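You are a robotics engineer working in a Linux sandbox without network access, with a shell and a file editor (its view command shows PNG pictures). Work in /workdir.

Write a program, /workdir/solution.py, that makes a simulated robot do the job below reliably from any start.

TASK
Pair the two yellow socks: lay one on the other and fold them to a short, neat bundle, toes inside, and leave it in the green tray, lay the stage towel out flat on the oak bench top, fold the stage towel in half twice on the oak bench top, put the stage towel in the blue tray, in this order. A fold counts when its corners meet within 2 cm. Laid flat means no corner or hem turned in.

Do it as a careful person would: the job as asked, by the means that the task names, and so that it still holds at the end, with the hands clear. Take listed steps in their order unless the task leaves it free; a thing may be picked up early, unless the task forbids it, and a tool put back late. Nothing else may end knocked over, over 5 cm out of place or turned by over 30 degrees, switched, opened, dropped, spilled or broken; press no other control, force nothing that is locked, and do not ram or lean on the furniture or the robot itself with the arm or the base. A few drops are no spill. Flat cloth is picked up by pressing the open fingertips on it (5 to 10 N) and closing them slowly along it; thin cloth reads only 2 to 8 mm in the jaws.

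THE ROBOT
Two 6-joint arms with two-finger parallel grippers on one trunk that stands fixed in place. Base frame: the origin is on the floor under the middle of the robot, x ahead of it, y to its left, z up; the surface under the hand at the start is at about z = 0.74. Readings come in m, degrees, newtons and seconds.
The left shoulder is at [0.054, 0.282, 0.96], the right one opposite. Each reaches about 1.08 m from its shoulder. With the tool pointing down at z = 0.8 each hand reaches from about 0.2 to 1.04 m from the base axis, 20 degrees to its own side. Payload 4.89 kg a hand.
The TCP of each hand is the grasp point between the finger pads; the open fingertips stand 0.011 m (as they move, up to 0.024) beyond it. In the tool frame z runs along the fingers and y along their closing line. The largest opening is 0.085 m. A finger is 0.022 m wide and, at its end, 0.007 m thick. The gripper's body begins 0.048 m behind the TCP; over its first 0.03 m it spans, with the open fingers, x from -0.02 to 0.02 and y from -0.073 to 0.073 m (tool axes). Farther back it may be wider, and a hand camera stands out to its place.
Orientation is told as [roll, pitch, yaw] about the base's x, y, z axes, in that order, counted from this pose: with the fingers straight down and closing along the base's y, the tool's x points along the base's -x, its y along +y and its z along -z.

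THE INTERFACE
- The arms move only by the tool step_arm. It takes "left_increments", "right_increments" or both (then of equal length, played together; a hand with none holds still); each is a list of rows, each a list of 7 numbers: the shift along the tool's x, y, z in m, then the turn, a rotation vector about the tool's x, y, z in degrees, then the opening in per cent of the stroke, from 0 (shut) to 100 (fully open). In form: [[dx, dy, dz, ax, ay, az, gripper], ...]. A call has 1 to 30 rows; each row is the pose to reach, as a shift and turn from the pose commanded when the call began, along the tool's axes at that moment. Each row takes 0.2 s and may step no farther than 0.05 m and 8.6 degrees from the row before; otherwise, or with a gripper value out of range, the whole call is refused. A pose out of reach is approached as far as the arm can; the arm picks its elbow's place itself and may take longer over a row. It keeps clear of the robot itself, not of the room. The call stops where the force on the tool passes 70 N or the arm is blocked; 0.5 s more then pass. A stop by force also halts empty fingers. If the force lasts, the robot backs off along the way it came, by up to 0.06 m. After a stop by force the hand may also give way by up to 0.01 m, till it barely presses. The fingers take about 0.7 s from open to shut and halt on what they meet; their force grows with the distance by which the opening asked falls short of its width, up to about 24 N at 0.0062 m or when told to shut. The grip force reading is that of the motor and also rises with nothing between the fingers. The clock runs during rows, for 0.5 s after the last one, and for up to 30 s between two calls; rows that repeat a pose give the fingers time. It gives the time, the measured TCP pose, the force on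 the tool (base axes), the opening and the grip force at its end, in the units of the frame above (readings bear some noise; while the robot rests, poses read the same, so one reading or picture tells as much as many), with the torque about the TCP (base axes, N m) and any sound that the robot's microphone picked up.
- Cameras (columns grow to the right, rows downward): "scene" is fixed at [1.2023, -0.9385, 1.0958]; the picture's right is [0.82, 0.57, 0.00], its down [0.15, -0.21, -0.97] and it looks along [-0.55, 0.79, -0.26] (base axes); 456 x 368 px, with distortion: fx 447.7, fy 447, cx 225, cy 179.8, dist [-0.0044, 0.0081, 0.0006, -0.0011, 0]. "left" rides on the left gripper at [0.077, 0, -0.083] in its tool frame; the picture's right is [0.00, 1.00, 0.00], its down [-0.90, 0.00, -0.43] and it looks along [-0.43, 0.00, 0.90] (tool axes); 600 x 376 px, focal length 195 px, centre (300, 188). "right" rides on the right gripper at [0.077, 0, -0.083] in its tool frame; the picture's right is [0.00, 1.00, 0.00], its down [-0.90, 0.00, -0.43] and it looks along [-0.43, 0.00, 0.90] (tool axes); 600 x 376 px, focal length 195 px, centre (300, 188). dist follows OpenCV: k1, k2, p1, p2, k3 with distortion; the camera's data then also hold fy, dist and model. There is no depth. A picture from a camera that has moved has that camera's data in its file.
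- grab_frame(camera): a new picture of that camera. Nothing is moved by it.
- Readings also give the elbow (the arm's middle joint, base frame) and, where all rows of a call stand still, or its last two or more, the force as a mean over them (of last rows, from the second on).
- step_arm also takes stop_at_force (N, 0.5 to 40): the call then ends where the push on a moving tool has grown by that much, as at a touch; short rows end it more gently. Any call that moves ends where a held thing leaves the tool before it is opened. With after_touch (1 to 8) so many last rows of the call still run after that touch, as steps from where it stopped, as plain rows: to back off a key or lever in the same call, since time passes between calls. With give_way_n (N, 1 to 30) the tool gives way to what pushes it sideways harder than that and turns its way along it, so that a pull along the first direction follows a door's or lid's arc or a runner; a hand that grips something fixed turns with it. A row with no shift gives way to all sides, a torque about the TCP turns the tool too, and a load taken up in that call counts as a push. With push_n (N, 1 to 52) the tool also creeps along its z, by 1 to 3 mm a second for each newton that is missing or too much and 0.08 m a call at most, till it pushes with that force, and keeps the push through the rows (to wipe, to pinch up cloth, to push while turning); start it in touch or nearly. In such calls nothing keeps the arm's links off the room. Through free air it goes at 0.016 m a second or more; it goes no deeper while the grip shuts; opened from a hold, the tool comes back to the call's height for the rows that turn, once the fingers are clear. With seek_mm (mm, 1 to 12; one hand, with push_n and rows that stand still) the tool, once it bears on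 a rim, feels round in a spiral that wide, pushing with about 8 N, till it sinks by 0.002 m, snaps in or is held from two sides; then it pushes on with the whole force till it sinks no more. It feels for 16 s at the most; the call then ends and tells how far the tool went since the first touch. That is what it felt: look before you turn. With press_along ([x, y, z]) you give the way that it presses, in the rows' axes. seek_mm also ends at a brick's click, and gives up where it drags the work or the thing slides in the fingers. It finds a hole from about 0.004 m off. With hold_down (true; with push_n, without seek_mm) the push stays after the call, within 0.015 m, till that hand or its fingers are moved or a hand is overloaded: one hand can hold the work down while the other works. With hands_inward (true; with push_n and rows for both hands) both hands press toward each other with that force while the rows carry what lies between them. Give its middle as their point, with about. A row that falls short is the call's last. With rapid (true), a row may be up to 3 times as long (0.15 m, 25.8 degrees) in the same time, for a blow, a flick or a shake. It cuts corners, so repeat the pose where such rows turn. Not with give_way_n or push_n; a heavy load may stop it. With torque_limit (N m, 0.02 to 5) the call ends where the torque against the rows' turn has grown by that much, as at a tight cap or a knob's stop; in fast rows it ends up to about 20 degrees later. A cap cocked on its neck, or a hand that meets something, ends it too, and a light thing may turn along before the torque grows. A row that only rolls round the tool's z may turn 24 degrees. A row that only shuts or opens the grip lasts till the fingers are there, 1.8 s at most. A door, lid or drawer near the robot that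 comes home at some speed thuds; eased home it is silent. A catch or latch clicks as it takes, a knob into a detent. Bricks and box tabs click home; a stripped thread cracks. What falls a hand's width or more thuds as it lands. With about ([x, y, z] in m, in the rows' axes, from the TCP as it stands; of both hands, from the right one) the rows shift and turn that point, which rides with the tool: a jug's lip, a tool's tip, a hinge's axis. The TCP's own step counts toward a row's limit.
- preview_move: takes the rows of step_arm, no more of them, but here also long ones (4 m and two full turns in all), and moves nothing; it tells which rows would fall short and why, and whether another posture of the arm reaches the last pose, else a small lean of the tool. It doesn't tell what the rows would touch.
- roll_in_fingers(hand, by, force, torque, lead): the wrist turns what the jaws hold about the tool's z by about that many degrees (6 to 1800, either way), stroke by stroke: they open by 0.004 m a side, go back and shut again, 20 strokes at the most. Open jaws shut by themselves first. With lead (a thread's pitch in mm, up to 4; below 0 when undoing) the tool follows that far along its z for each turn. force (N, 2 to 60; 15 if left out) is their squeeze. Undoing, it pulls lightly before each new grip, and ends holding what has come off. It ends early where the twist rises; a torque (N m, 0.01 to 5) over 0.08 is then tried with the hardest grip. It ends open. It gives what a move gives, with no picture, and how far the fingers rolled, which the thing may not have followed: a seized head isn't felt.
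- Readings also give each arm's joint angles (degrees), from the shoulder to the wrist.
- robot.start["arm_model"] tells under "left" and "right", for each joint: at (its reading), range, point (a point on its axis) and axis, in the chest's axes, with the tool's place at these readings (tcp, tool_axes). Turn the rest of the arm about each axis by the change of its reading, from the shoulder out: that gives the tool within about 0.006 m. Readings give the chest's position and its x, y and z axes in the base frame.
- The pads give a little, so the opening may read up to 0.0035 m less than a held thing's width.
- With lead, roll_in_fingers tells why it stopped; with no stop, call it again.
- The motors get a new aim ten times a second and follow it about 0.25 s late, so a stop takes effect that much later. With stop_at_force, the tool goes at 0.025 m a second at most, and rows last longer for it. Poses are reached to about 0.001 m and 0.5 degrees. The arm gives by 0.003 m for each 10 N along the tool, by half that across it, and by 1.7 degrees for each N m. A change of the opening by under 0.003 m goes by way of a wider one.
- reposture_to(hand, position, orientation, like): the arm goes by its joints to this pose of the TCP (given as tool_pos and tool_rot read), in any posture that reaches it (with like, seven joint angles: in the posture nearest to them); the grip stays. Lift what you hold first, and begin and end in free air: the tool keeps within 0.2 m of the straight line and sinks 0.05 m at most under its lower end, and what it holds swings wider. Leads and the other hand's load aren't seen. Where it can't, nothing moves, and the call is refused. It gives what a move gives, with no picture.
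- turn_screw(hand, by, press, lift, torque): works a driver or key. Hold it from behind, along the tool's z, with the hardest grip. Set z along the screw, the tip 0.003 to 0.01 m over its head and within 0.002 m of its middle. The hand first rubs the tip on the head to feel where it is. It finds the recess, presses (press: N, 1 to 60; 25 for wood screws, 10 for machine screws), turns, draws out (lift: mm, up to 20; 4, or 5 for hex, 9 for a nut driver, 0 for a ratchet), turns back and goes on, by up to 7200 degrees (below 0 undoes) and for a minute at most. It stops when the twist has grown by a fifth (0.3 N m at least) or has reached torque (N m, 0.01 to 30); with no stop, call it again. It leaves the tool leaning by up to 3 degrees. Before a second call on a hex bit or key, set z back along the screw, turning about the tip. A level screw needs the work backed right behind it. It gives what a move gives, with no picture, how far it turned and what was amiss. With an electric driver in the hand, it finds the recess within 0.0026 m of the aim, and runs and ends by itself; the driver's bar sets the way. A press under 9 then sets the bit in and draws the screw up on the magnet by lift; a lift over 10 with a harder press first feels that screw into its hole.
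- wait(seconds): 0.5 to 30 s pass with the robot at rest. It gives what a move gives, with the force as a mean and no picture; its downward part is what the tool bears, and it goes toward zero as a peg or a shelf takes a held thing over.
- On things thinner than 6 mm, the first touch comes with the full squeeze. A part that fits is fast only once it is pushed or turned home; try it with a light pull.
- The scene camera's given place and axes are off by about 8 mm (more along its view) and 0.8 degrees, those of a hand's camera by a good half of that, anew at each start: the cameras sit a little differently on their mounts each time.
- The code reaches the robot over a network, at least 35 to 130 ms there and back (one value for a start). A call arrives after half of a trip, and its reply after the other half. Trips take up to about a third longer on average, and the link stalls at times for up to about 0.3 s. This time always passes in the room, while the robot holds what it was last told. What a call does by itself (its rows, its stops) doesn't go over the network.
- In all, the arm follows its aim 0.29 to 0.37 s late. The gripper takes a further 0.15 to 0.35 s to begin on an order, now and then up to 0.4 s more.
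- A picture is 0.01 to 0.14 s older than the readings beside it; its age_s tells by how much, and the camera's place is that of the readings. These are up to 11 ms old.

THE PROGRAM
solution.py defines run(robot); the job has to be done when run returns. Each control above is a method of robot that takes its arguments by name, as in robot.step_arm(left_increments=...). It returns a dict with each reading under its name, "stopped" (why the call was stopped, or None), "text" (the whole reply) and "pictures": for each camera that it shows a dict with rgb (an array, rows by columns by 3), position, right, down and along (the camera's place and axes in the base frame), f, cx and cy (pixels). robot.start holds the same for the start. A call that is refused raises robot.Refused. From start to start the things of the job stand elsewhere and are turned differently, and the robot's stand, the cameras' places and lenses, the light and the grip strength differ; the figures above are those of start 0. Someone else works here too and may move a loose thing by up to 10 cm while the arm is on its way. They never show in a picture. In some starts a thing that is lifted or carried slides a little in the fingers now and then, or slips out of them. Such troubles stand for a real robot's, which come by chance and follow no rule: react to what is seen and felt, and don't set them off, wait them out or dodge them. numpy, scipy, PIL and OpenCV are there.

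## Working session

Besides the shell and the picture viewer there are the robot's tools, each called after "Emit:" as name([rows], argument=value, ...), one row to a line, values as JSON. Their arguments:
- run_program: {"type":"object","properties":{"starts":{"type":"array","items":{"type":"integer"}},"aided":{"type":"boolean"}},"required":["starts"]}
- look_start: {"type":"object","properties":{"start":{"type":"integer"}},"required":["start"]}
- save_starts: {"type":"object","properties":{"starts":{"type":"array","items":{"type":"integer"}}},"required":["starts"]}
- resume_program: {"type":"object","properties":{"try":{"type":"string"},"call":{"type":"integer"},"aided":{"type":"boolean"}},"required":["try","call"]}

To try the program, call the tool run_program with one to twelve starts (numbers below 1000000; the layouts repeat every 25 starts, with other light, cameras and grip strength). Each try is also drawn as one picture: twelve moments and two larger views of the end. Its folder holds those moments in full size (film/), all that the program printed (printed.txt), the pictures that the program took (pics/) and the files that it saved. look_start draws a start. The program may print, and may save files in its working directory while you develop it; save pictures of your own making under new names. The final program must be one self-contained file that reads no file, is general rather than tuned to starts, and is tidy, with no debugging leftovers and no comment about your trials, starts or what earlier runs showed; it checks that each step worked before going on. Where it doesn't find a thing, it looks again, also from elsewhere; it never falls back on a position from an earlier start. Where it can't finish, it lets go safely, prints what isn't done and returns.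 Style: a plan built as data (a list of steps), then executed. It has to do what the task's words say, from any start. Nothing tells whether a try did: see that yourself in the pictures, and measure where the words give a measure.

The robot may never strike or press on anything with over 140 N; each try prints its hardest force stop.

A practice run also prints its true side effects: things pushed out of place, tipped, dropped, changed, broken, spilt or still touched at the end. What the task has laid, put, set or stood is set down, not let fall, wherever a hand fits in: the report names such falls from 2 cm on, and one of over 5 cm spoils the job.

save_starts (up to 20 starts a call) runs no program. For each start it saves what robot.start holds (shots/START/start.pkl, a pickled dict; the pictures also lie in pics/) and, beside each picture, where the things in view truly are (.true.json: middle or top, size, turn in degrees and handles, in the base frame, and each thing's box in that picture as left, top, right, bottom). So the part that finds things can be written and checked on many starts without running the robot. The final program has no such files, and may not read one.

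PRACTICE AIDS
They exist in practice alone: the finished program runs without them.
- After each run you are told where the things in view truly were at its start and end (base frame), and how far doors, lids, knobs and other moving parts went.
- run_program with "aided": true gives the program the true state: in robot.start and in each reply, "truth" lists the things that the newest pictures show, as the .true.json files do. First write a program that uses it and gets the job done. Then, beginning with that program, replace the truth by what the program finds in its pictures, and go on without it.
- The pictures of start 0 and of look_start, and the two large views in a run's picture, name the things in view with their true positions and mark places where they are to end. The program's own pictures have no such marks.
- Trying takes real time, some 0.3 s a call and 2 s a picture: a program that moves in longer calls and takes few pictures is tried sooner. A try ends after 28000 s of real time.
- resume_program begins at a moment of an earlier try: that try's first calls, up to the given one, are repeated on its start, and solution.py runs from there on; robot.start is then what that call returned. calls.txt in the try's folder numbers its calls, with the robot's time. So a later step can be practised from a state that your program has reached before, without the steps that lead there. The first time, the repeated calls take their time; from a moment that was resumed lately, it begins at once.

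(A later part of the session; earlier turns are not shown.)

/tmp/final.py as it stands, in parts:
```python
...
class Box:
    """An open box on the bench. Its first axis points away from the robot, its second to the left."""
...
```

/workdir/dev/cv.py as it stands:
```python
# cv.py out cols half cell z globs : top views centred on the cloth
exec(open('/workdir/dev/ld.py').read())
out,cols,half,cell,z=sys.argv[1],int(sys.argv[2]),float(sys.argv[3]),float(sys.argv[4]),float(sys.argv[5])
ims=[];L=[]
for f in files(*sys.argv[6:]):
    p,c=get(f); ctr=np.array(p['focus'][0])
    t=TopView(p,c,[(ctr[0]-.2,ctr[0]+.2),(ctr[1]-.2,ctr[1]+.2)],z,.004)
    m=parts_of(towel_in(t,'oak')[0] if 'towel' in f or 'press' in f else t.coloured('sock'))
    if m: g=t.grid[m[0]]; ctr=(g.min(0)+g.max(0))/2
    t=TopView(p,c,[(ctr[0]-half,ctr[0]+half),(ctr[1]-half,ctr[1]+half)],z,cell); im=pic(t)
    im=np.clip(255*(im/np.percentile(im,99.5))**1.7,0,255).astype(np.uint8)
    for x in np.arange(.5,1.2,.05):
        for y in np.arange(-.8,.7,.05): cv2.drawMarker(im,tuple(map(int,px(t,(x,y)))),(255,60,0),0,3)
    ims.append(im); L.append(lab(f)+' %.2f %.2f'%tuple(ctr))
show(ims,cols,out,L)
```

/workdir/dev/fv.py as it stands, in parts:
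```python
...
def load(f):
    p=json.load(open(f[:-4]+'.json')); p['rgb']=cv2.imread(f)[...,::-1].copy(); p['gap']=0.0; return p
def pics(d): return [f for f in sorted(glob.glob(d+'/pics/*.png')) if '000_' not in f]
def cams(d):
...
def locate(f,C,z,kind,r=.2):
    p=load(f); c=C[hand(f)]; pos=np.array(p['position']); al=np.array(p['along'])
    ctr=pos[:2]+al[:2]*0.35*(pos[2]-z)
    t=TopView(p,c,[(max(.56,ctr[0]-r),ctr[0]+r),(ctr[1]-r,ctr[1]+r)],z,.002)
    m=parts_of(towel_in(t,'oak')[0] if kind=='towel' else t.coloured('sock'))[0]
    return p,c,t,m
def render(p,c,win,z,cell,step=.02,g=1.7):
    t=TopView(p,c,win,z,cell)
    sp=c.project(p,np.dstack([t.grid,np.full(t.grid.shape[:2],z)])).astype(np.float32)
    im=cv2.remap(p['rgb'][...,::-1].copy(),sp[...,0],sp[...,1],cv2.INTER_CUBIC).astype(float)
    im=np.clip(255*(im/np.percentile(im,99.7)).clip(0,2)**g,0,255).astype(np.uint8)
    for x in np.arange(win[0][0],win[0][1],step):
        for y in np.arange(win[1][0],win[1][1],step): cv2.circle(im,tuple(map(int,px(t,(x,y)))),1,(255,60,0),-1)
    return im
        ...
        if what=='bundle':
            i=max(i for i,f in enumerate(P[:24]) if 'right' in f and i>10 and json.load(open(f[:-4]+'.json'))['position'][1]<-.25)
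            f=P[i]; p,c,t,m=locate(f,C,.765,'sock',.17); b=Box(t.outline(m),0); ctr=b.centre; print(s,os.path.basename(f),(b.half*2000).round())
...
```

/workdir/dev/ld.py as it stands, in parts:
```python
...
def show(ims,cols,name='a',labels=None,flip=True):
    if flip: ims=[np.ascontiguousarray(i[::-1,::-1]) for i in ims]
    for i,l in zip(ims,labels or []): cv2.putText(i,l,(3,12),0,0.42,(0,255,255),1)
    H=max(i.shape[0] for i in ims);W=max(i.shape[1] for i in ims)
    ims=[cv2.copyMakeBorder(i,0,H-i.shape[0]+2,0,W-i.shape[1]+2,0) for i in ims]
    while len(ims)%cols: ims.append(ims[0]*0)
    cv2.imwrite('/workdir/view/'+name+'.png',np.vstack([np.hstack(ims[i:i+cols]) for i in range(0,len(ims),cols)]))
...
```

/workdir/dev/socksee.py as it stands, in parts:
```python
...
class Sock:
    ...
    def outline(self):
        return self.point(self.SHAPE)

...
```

View /workdir/view/tray.png

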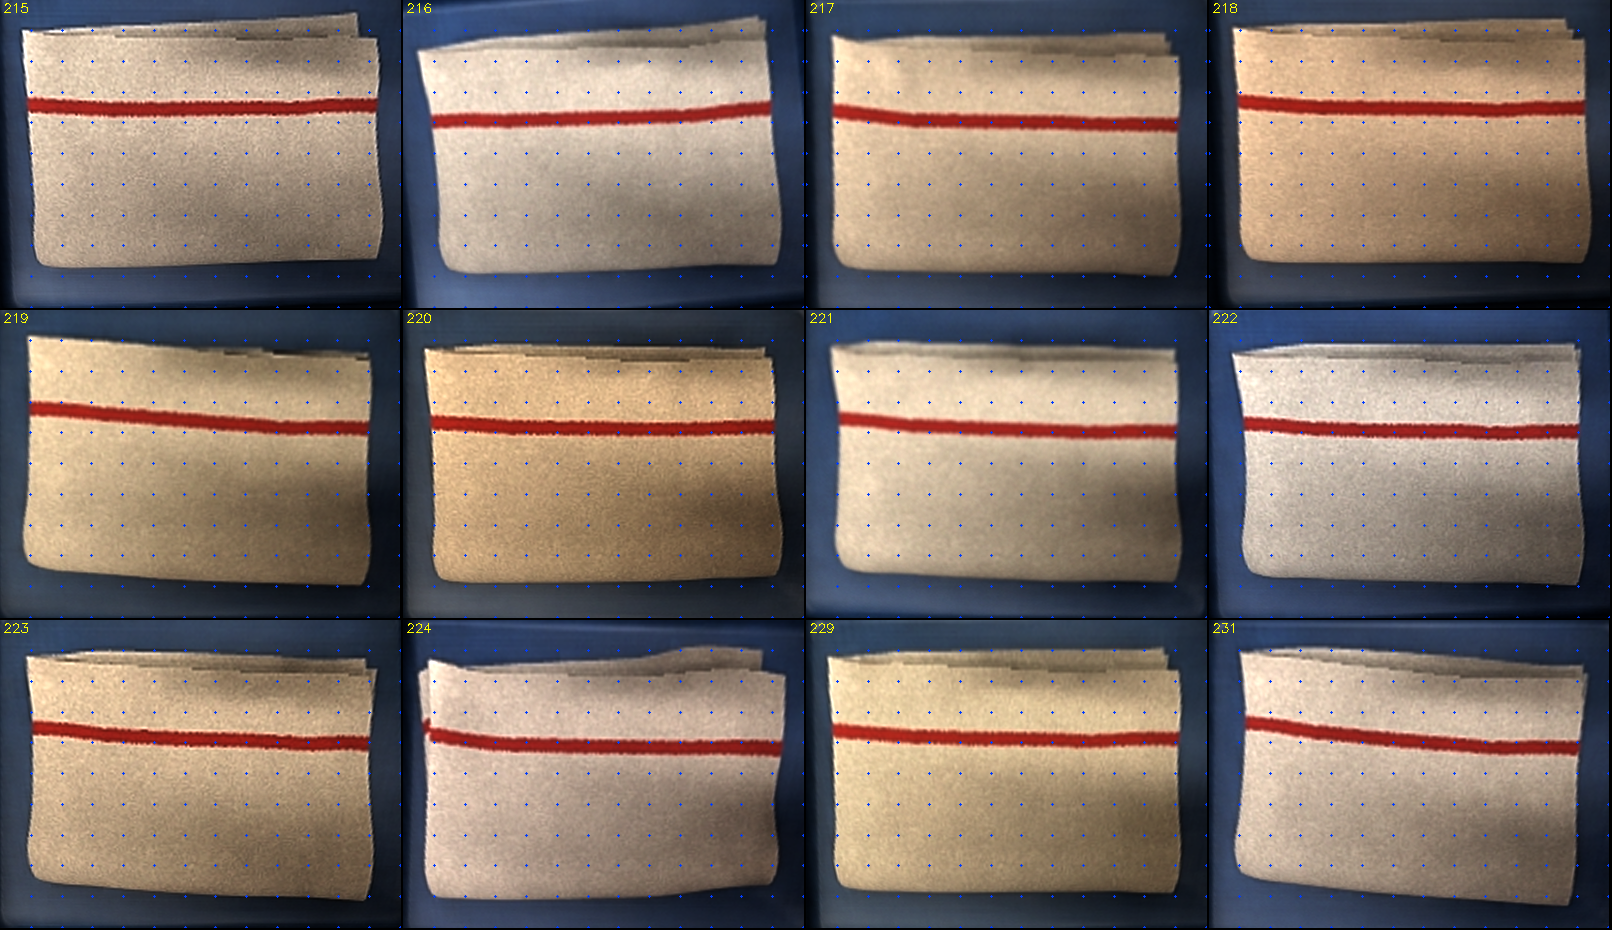

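View /workdir/view/quart.png

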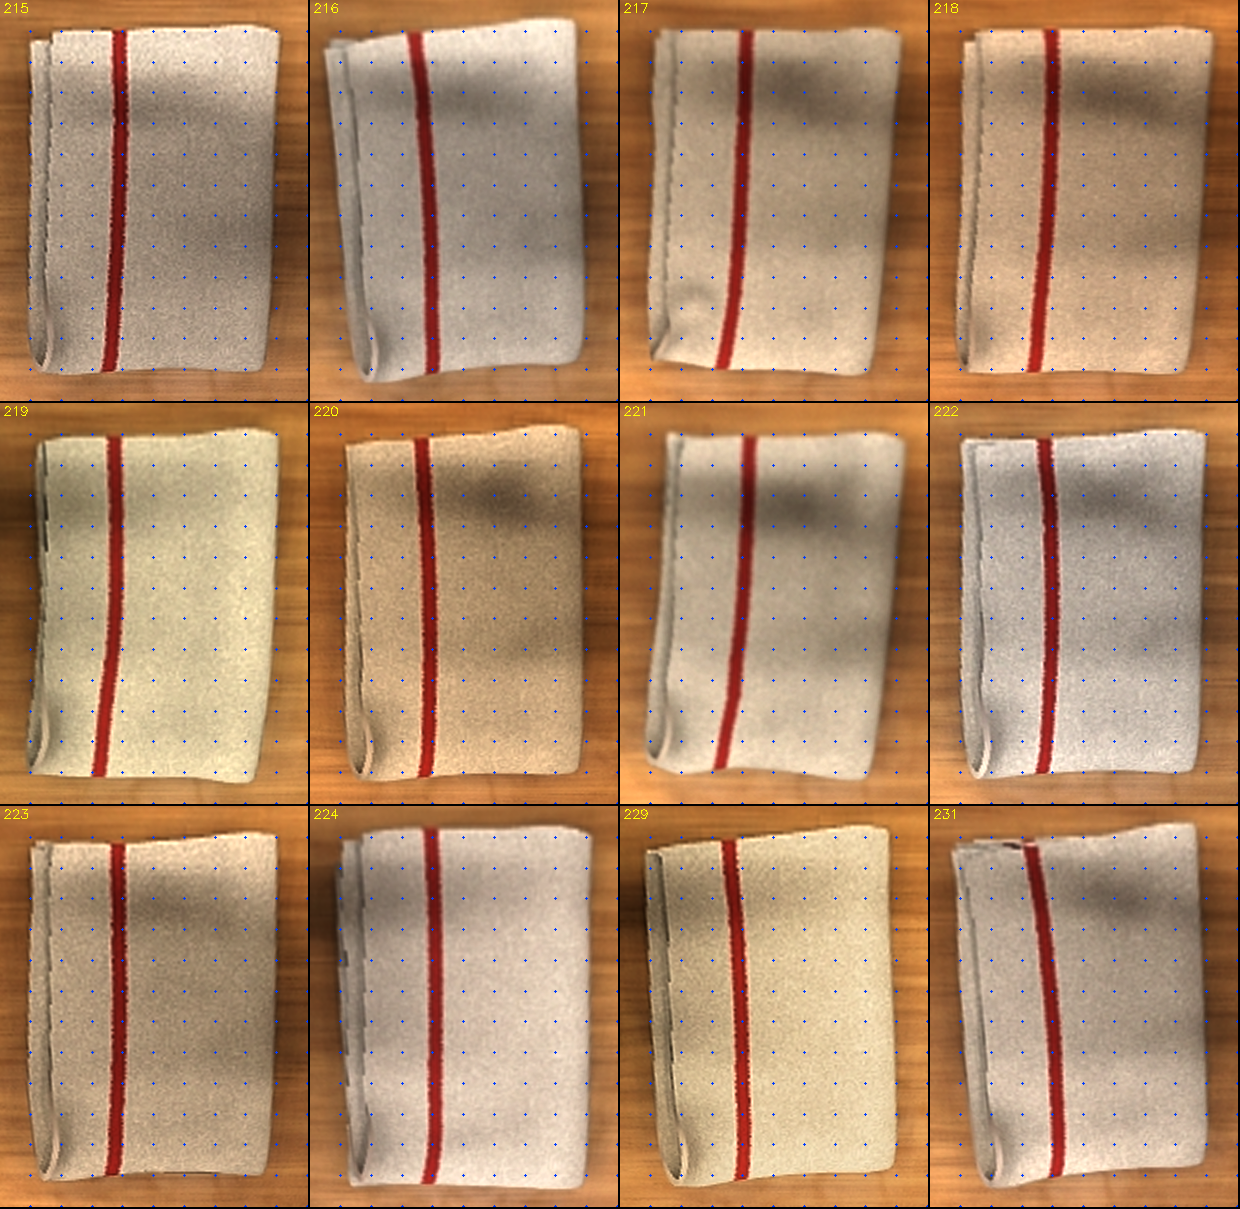

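View /workdir/view/flat.png

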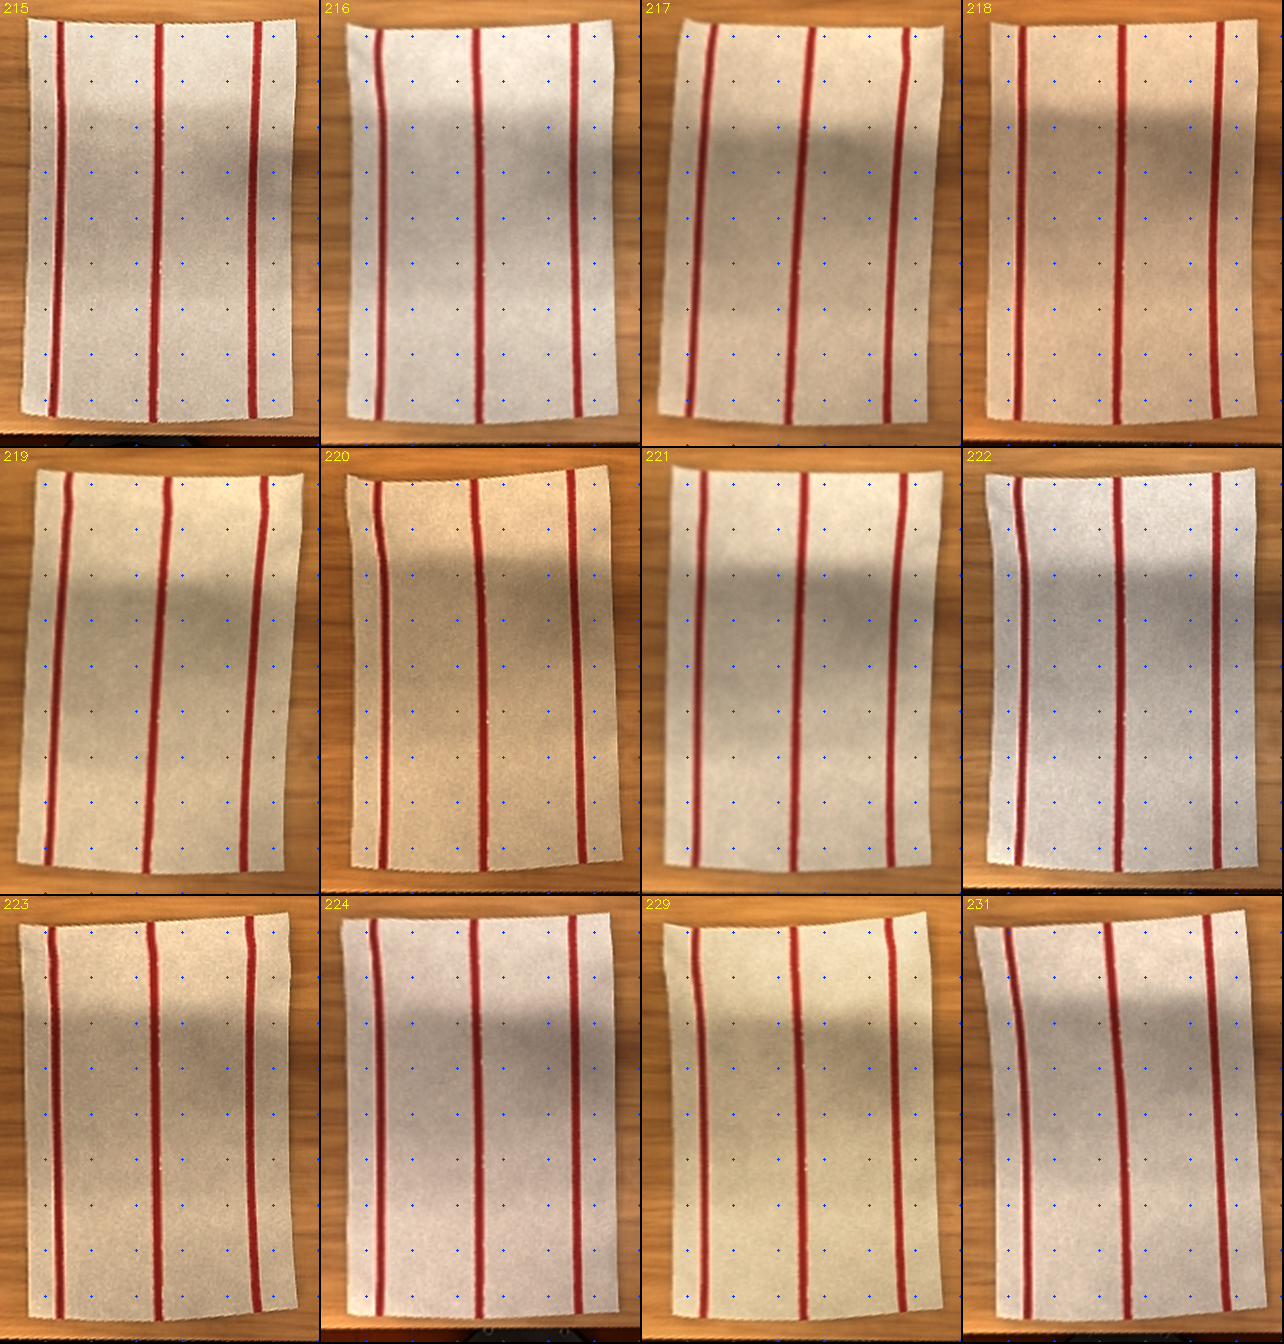

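View /workdir/view/half.png

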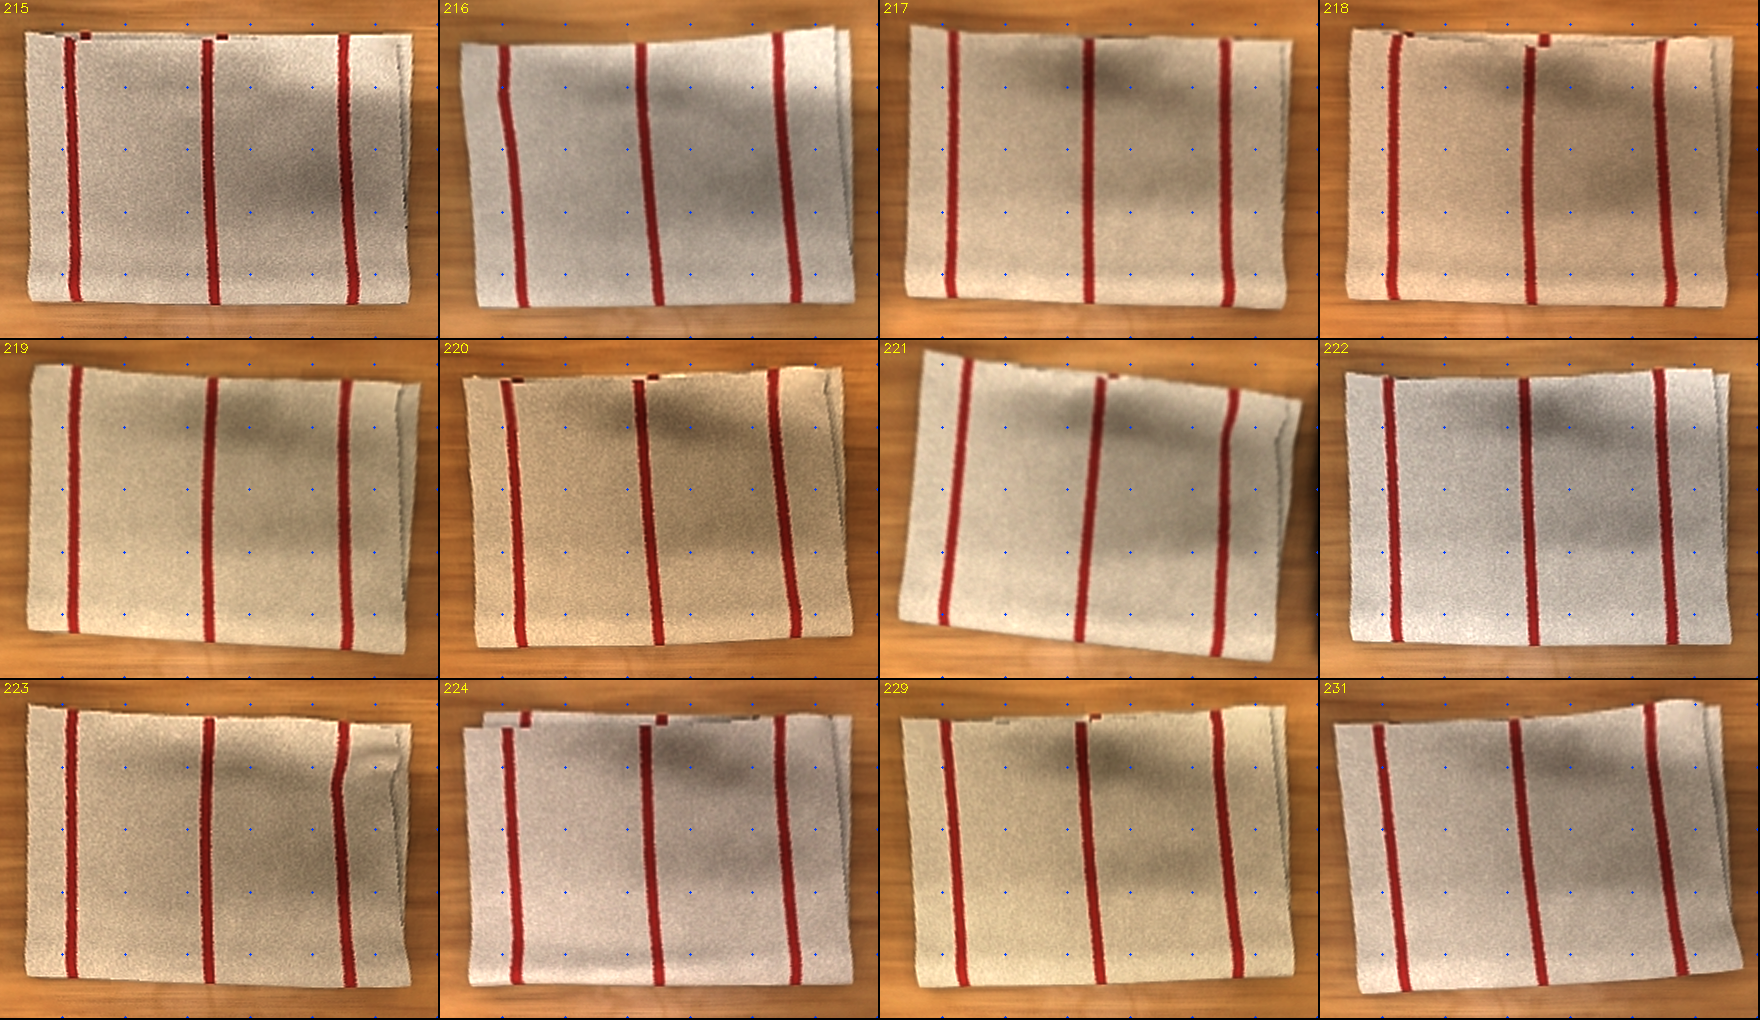

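View /workdir/view/traycorner.png

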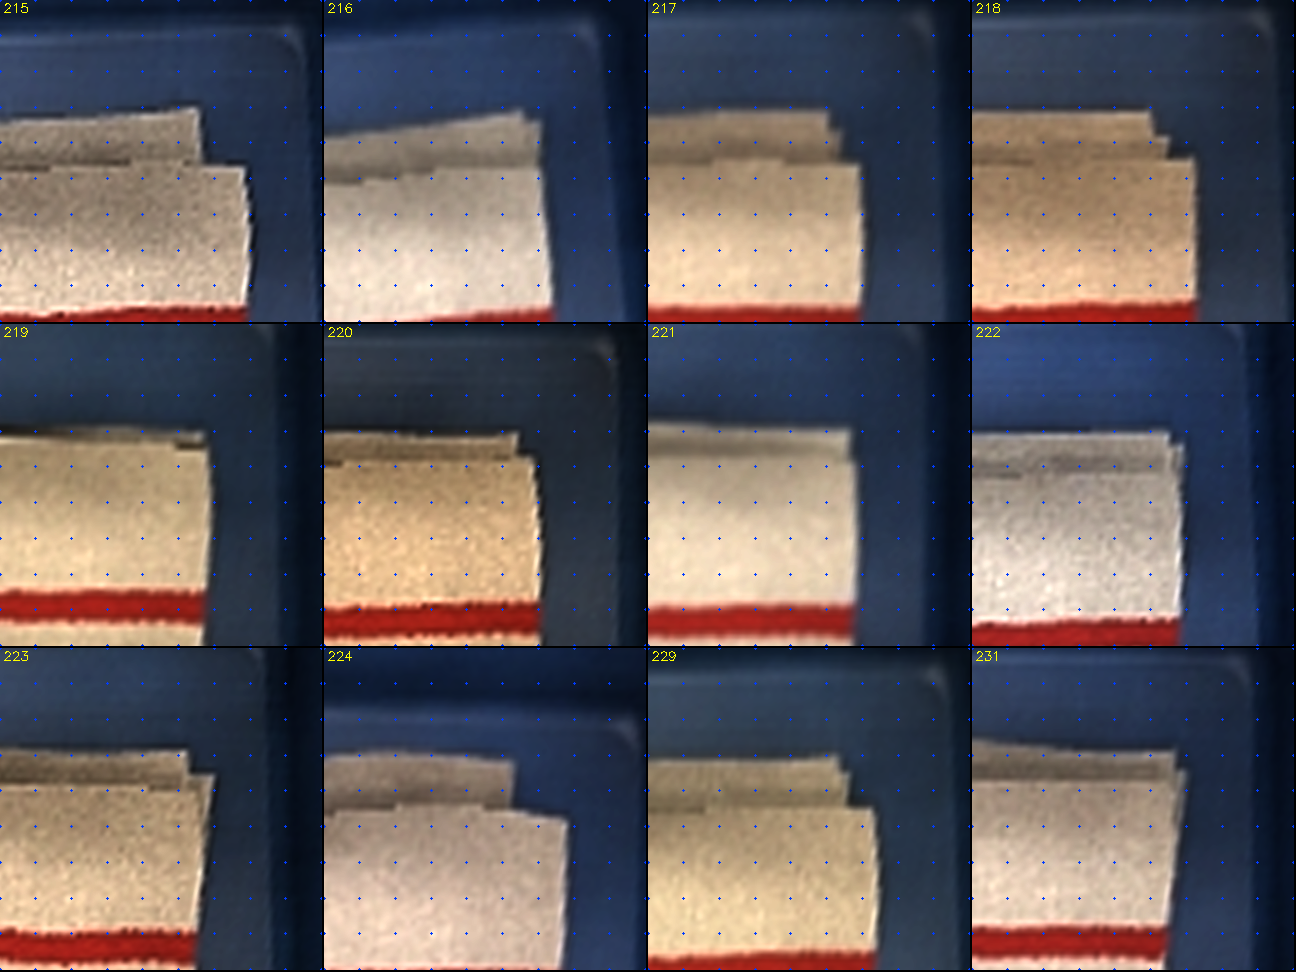

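View /workdir/view/quartcorner.png

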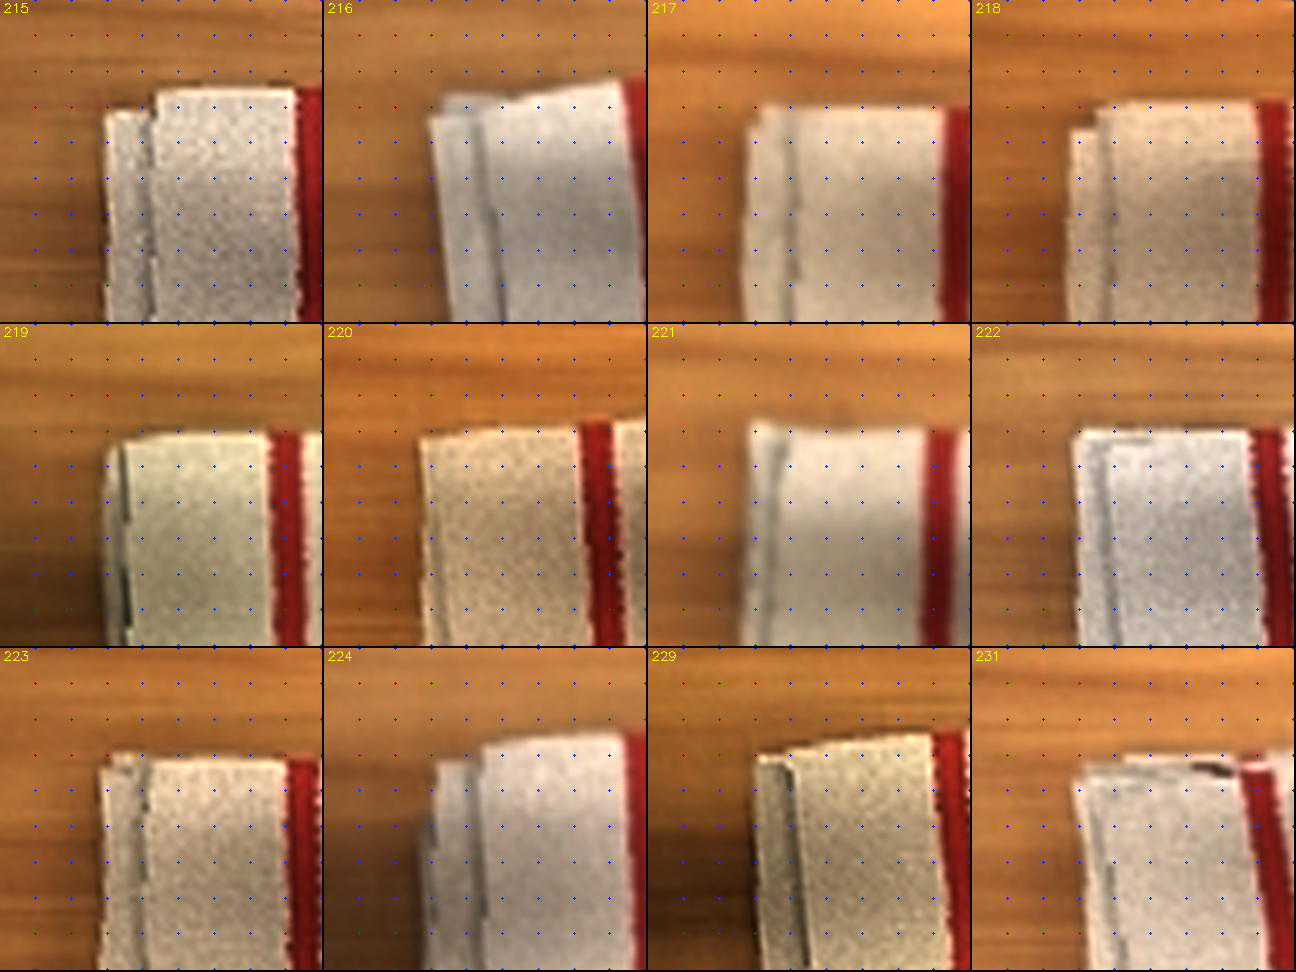

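```bash
cd /workdir; ls runs/048_start201/ | tr '\n' ' '; cat dev/cu.py dev/cz.py; grep -n '# dev$' dev/job.py | cut -c1-200; cat dev/devkit.py
```

```text
calls.txt film film.png log.txt pics printed.txt solution.py v001_right_find_boxes.pkl v002_left_find_boxes.pkl v003_left_find_boxes.pkl v004_left_find_boxes.pkl v005_right_find_boxes.pkl v006_right_find_boxes.pkl v007_right_find_boxes.pkl v008_right_find_boxes.pkl v009_right_stack_socks.pkl v010_right_stack_socks.pkl v011_right_stack_socks.pkl v012_right_fold_toes.pkl v013_right_fold_toes.pkl v014_right_fold_heels.pkl v015_left_fold_heels.pkl v016_right_stow_bundle.pkl v017_right_stow_bundle.pkl v018_right_stow_bundle.pkl v019_left_draw_basket.pkl v020_left_draw_basket.pkl v021_left_spread_towel.pkl v022_left_spread_towel.pkl v023_right_spread_towel.pkl v024_right_spread_towel.pkl v025_left_halve_towel.pkl v026_right_halve_towel.pkl v027_left_halve_towel.pkl v028_right_halve_towel.pkl v029_left_halve_towel.pkl v030_right_halve_towel.pkl v031_left_halve_towel.pkl v032_right_halve_towel.pkl v033_right_halve_towel.pkl v034_left_quarter_towel.pkl v035_right_quarter_towel.pkl v036_left_quarter_towel.pkl v037_right_quarter_towel.pkl v038_left_quarter_towel.pkl v039_right_quarter_towel.pkl v040_left_quarter_towel.pkl v041_right_quarter_towel.pkl v042_left_quarter_towel.pkl v043_right_quarter_towel.pkl v044_right_quarter_towel.pkl v045_right_turn_towel.pkl v046_right_turn_towel.pkl v047_right_turn_towel.pkl v048_right_cya.pkl v049_right_cua.pkl v050_right_stow_towel.pkl v051_right_stow_towel.pkl v052_right_stow_towel.pkl v053_scene_s_0.pkl v054_right_stow_towel.pkl v055_scene_s_1.pkl v056_right_cyb.pkl v057_right_cub.pkl v058_right_stow_towel.pkl exec(open('/workdir/dev/ld.py').read())
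ims=[];L=[]
for d in sorted(glob.glob('/workdir/runs/'+sys.argv[1])):
    for t in ('cua','cub'):
        for f in glob.glob(d+'/v*_'+t+'.pkl'):
            p,c=get(f); ctr=np.array(p['focus'][0])-(0.024,-0.004); h=.042; N=200; z=.75 if t=='cua' else .754
            tv=TopView(p,c,[(ctr[0]-h,ctr[0]+h),(ctr[1]-h,ctr[1]+h)],z,2*h/N); im=pic(tv)[::-1,::-1][:N,:N]
            im=np.ascontiguousarray(np.clip(255*(im/np.percentile(im,99.5))**1.3,0,255).astype(np.uint8))
            eye=c.frame(p)[0]
            cv2.line(im,(10,N-8),(10+int(.02*N/2/h),N-8),(0,0,255),2)
            cv2.putText(im,'%.2f %.2f'%tuple((eye[:2]-ctr)/(eye[2]-z)),(N-90,N-6),0,.4,(0,255,255),1)
            ims.append(im); L.append(lab(f))
show(ims,6,'b',L,False)
# cz.py out cols half z which globs : zoom on a corner of the packet
exec(open('/workdir/dev/ld.py').read())
out,cols,h,z,which=sys.argv[1],int(sys.argv[2]),float(sys.argv[3]),float(sys.argv[4]),int(sys.argv[5])
ims=[];L=[]; N=int(1200/cols)
for f in files(*sys.argv[6:]):
    p,c=get(f); ctr=np.array(p['focus'][0]); eye=c.frame(p)[0]
    if 'NEAR' in __import__('os').environ: ctr=eye[:2]
    t=TopView(p,c,[(ctr[0]-.25,ctr[0]+.25),(ctr[1]-.25,ctr[1]+.25)],z,.002)
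    m=parts_of(towel_in(t,'oak')[0]); g=t.grid[m[0]]
    d=np.array(((-1, -1), (1, -1), (1, 1), (-1, 1))[which]); ctr=g[(g@d).argmax()]-d*h*.3
    t=TopView(p,c,[(ctr[0]-h,ctr[0]+h),(ctr[1]-h,ctr[1]+h)],z,2*h/N); im=pic(t)[::-1,::-1][:N,:N]
    im=np.ascontiguousarray(np.clip(255*(im/np.percentile(im,99.5))**1.7,0,255).astype(np.uint8))
    cv2.line(im,(10,N-8),(10+int(.02*N/2/h),N-8),(0,0,255),2)
    cv2.putText(im,'%.2f %.2f'%tuple((eye[:2]-ctr)/(eye[2]-z)),(N-80,N-6),0,.4,(0,255,255),1)
    ims.append(im); L.append(lab(f))
show(ims,cols,out,L,False)
40:    log("front", place.front)  # dev
41:    log({n: (b.centre, b.half * 2, heading(b.axes[0])) for n, b in place.boxes.items()}, [c.shift for c in place.cameras.values()])  # dev
63:        log("box again", name, box and (box.centre - known.centre, box.half - known.half))  # dev
82:    log("basket", np.linalg.norm(toward))  # dev
134:    log("socks", [(s.origin, s.turn, s.mirror, s.misfit) for s in socks], top.area(cloth) / SOCK_AREA)  # dev
195:        log("effort", effort, upper is socks[0])  # dev
216:    log("stacked", top.area(cloth) / SOCK_AREA)  # dev
253:    log("pair", shift, (own - shift).min(0), (own - shift).max(0), top.area(cloth))  # dev
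275:    log("draw", draw)  # dev
315:    log("bundle", 2 * Box(outline, 0).half, place.boxes["green"].outside(outline).max())  # dev
340:        log("corners", [(c.xy, c.score, c.mirror, heading(c.long)) for c in corners])  # dev
356:            log("grip", hand, grip.room(place.boxes.values()), grip.open.lean, grip.bite, skew)  # dev
383:    log("shift", heart, shift)  # dev
451:        log("corner", hand, corners[hand], "off", corners[hand] - guess)  # dev
487:        log("peel", grip.hand, place.cloth_in(top, "towel")[vacated].sum(), vacated.sum())  # dev
522:        log("tabs", {h: length - 0.006 - (corners[h] - hands[h]) @ ahead for h in HANDS})  # dev
531:    peek(place, "held")  # dev
533:    peek(place, "released")  # dev
534:    after = corners_near(place, corners, ahead, 2 * layers + 1)  # dev
535:    log("RESULT", layers, {h: [tabs[h], (after[h] - corners[h]) @ ahead, (after[h] - corners[h]) @ leftward] for h in HANDS})  # dev
568:    log("room", room)  # dev
628:    closeup(place, "a")  # dev
639:    snap(place, "scene", "s_0")  # dev
646:    snap(place, "scene", "s_1")  # dev
649:    closeup(place, "b")  # dev
686:        log("TROUBLE", name, trouble)  # dev
696:        tag(step.action.__name__)  # dev
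702:            log("VERDICT", step.name, "good")  # dev


# ---- development only
import os, pickle, time
_log = open("log.txt", "w")
def _f(v):
    if isinstance(v, np.ndarray): return np.round(v.astype(float), 3).tolist()
    if isinstance(v, (float, np.floating)): return round(float(v), 3)
    if isinstance(v, dict): return {k: _f(x) for k, x in v.items()}
    if isinstance(v, (list, tuple)): return [_f(x) for x in v]
    return v
def log(*a): print(*map(_f, a), file=_log, flush=True)
def start_no(): return int(os.getcwd().split("start")[-1].split("_")[0])
WATCH = 3000
_t = [time.time()]
def note(self, part, options):
    r = self.reading; now = time.time()
    f = lambda v, n=1: np.round(v, n).tolist()
    log(f"[{r['t']:.1f} +{now-_t[0]:.0f}] n{len(part)}", options or '', r["stopped"] or '', *[
        f"{h[0]}: {f([*p.xy, p.z], 3)} s{p.side:.0f} l{f(p.lean, 0)} e{f((np.array(r[h+'_tool_pos']) - p.tcp()) * 1000)} F{f(self.force(h))} gap {self.gap(h)*1000:.1f}" for h, p in part[-1].items()])
    _t[0] = now
    extra = [l for l in r["text"].split("\n") if not l.startswith(("t:", "left_", "right_", "chest", "left joints", "right joints", "stopped in"))]
    if extra: log("   NOTE", extra)
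_n = [0]
_tag = [""]
def things(t, name): return [x for x in t or [] if x["name"] == name]
def truth_line(t, say=""):
    for q in things(t, "stage towel" if "towel" in _tag[0] or "press" in _tag[0] else "yellow sock"):
        C = np.array(q["corners"]); m = C[:, :2].mean(0); C = C[np.argsort([(heading(c[:2] - m) + 180) % 360 for c in C])]
        log("   TRUE", say, q["centre"], C, "top", q["top_z"], "sides", np.linalg.norm((np.roll(C, -1, 0) - C)[:, :2], axis=1))
def peek(place, say): truth_line(place.arms.reading.get("truth"), say)
def snap(place, cam, tag="", **more):
    r = place.robot.grab_frame(camera=cam)
    p = r["pictures"][cam]; _n[0] += 1
    pickle.dump(dict(p, truth=r.get("truth"), **more), open(f"v{_n[0]:03d}_{cam}_{tag}.pkl", "wb"))
    log("look", _n[0], cam, tag); truth_line(r.get("truth"))
    return p
def _picture(self, hand):
    p = snap(self, hand, _tag[0], shift=self.cameras[hand].shift, oak=self.cameras[hand].oak, gap=self.arms.gap(hand), focus=self.focus)
    return {**p, "gap": self.arms.gap(hand)}
Workplace.picture = _picture
def tag(t): _tag[0] = t; log("==", t)
def closeup(place, t):
    was = _tag[0]; tag("cy" + t); place.expect(place.focus[0], 0.25, place.focus[2])
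    sheet = Sheet(*place.find("towel", 0.012)); focus = place.focus
    c = sheet.corners[1]; place.focus = (c,) + focus[1:]; tag("cu" + t)
    place.go_over("right", c + (-0.005, -0.115), 0.148, 180); place.picture("right")
    tag(was); place.focus = focus
_run = run
def run(robot):
    import signal
    def _out(*a): raise KeyboardInterrupt("watchdog")
    signal.signal(signal.SIGALRM, _out); signal.alarm(WATCH)
    globals().get("main", _run)(robot)
```

```bash
cd /workdir/dev; python3 - <<'EOF'
s=open('fv.py').read()
s=s.replace("""i=max(i for i,f in enumerate(P[:24]) if 'right' in f and i>10 and json.load(open(f[:-4]+'.json'))['position'][1]<-.25)""",
"""i=next(i for i,f in enumerate(P) if i>10 and 'left' in f and json.load(open(f[:-4]+'.json'))['position'][2]>1.28)-1""")
open('fv.py','w').write(s)
EOF
python3 fv.py '049_*' bundle; grep -h -E '^tabs|^RESULT 2' ../runs/048_*/log.txt | awk '{print}' | paste - - - - - | cut -c1-330 | sed 's/tabs//g;s/left/L/g;s/right/R/g' | tr -d "'"
```

```text
215 068_right.png [115. 119.]
216 072_right.png [112. 110.]
217 067_right.png [106. 125.]
218 078_right.png [110. 112.]
219 067_right.png [112. 114.]
220 067_right.png [102. 116.]
221 070_right.png [114. 112.]
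222 068_right.png [107. 115.]
223 066_right.png [106. 122.]
224 072_right.png [110. 113.]
229 066_right.png [104. 118.]
231 068_right.png [105. 118.]
 {L: 0.004, R: 0.005}	 {L: 0.007, R: 0.008}	 {L: 0.02, R: 0.018}	 {L: 0.027, R: 0.022}	RESULT 2 {L: [0.039, -0.014, 0.006], R: [0.034, -0.002, 0.008]}
 {L: 0.021, R: -0.006}	 {L: 0.019, R: 0.01}	 {L: 0.027, R: -0.0}	 {L: 0.032, R: 0.012}	RESULT 2 {L: [0.039, -0.011, 0.008], R: [0.034, -0.005, 0.014]}
 {L: 0.022, R: 0.011}	 {L: 0.022, R: 0.012}	 {L: 0.027, R: 0.012}	 {L: 0.032, R: 0.014}	RESULT 2 {L: [0.039, -0.01, 0.004], R: [0.034, -0.006, 0.011]}
 {L: 0.014, R: 0.014}	 {L: 0.015, R: 0.012}	 {L: 0.023, R: 0.017}	 {L: 0.029, R: 0.021}	RESULT 2 {L: [0.039, -0.011, 0.005], R: [0.034, 0.003, 0.008]}
 {L: 0.01, R: 0.013}	 {L: 0.016, R: 0.014}	 {L: 0.018, R: 0.022}	 {L: 0.028, R: 0.024}	RESULT 2 {L: [0.039, -0.009, 0.005], R: [0.034, -0.004, 0.012]}
 {L: 0.013, R: 0.017}	 {L: 0.015, R: 0.018}	 {L: 0.029, R: 0.019}	 {L: 0.038, R: 0.019}	RESULT 2 {L: [0.039, -0.008, -0.001], R: [0.034, -0.002, 0.01]}
 {L: 0.009, R: 0.01}	 {L: 0.013, R: 0.011}	 {L: 0.027, R: 0.018}	 {L: 0.033, R: 0.019}	RESULT 2 {L: [0.039, -0.005, 0.006], R: [0.034, -0.0, 0.009]}
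 {L: 0.017, R: 0.015}	 {L: 0.017, R: 0.016}	 {L: 0.022, R: 0.019}	 {L: 0.031, R: 0.023}	RESULT 2 {L: [0.039, -0.009, 0.001], R: [0.034, -0.004, 0.013]}
 {L: 0.015, R: 0.012}	 {L: 0.016, R: 0.013}	 {L: 0.026, R: 0.016}	 {L: 0.032, R: 0.018}	RESULT 2 {L: [0.039, -0.008, 0.005], R: [0.034, -0.002, 0.008]}
 {L: 0.017, R: 0.009}	 {L: 0.018, R: 0.013}	 {L: 0.02, R: 0.013}	 {L: 0.028, R: 0.017}	RESULT 2 {L: [0.039, -0.013, 0.004], R: [0.034, -0.008, 0.011]}
 {L: 0.017, R: 0.006}	 {L: 0.015, R: 0.01}	 {L: 0.023, R: 0.018}	 {L: 0.03, R: 0.021}	RESULT 2 {L: [0.039, -0.013, 0.004], R: [0.034, -0.003, 0.011]}
 {L: 0.01, R: 0.002}	 {L: 0.012, R: 0.005}	 {L: 0.02, R: 0.023}	 {L: 0.03, R: 0.024}	RESULT 2 {L: [0.039, -0.018, 0.004], R: [0.034, -0.0, 0.016]}
```

View /workdir/view/bundle.png

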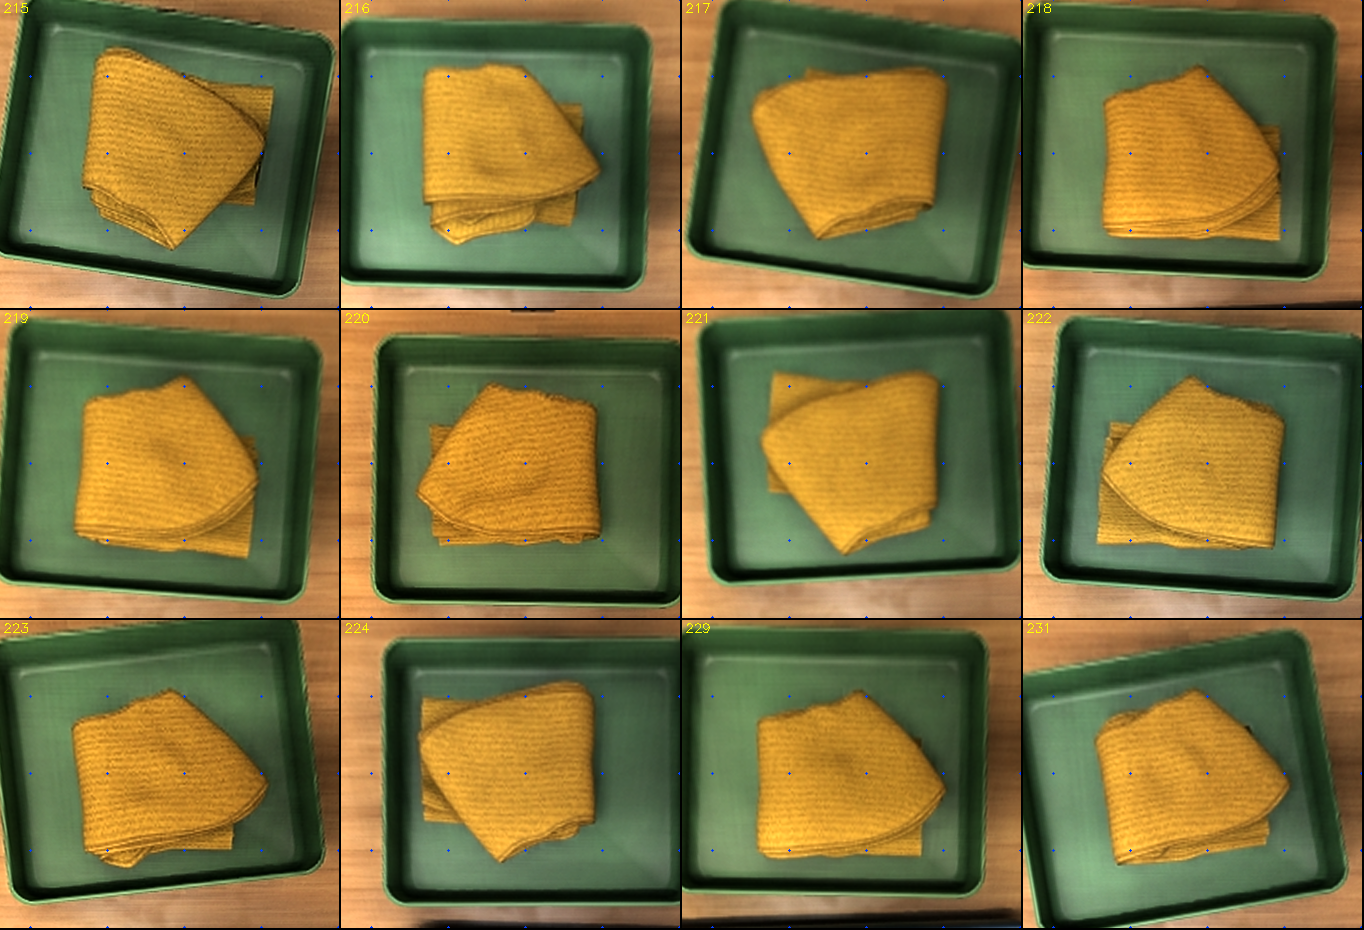

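```bash
cd /workdir/dev; cat > fs.py <<'EOF'
__name__='x'
exec(open('/workdir/dev/fv.py').read())
ims=[];L=[]
for d in sorted(sum([glob.glob('/workdir/runs/'+a) for a in sys.argv[2:]],[])):
    P=pics(d); C=cams(d); s=d.split('start')[-1]
    i=next(i for i,f in enumerate(P) if i>10 and 'left' in f and json.load(open(f[:-4]+'.json'))['position'][2]>1.28)-1
    for k in map(int,sys.argv[1].split(',')):
        f=P[i-k]; z={7:.745,5:.752,3:.76,0:.765}[k]
        p,c,t,m=locate(f,C,z,'sock',.3); ctr=Box(t.outline(m),0).centre; h={7:.21,5:.14,3:.1,0:.1}[k]
        ims.append(render(p,c,[(ctr[0]-h,ctr[0]+h),(ctr[1]-h,ctr[1]+h)],z,h/150,.05,1.3)); L.append(s+' '+os.path.basename(f)[:5])
show(ims,4,'a',L)
EOF
python3 fs.py 7,5,3,0 049_start216 049_start223 049_start215 049_start229
```

```text
(no output)
```

View /workdir/view/a.png

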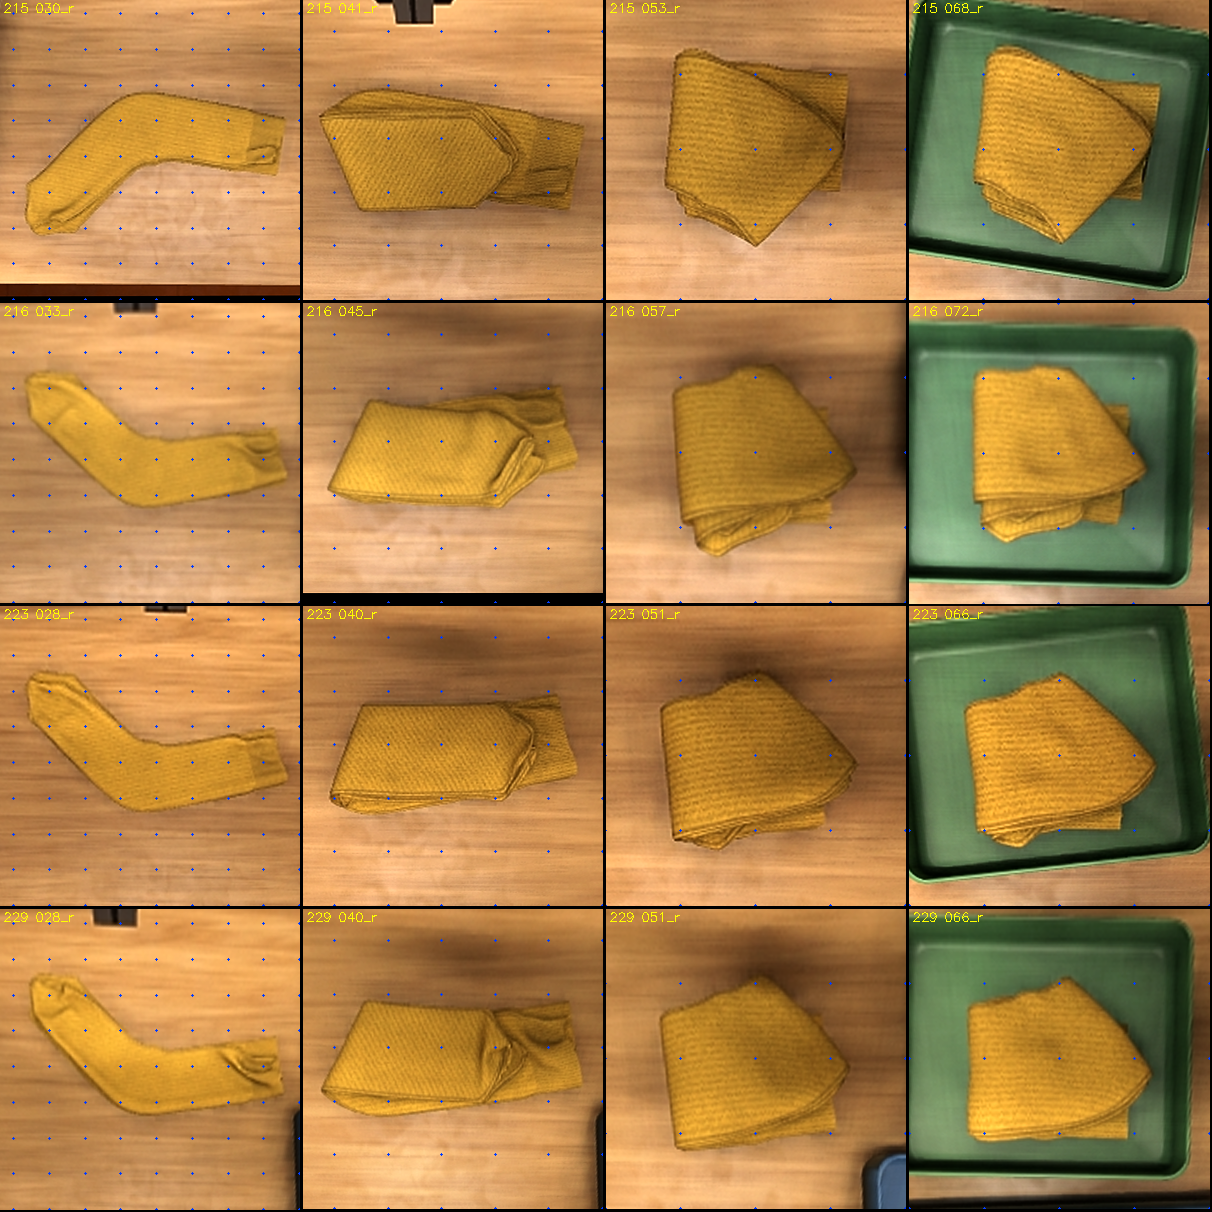

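```bash
cd /workdir/dev; python3 fs.py 5 '049_*'; cp ../view/a.png ../view/b.png;  python3 cv.py a 4 .14 .00093 .752 '048_*:fold_heels@0'
```

```text
(no output)
```

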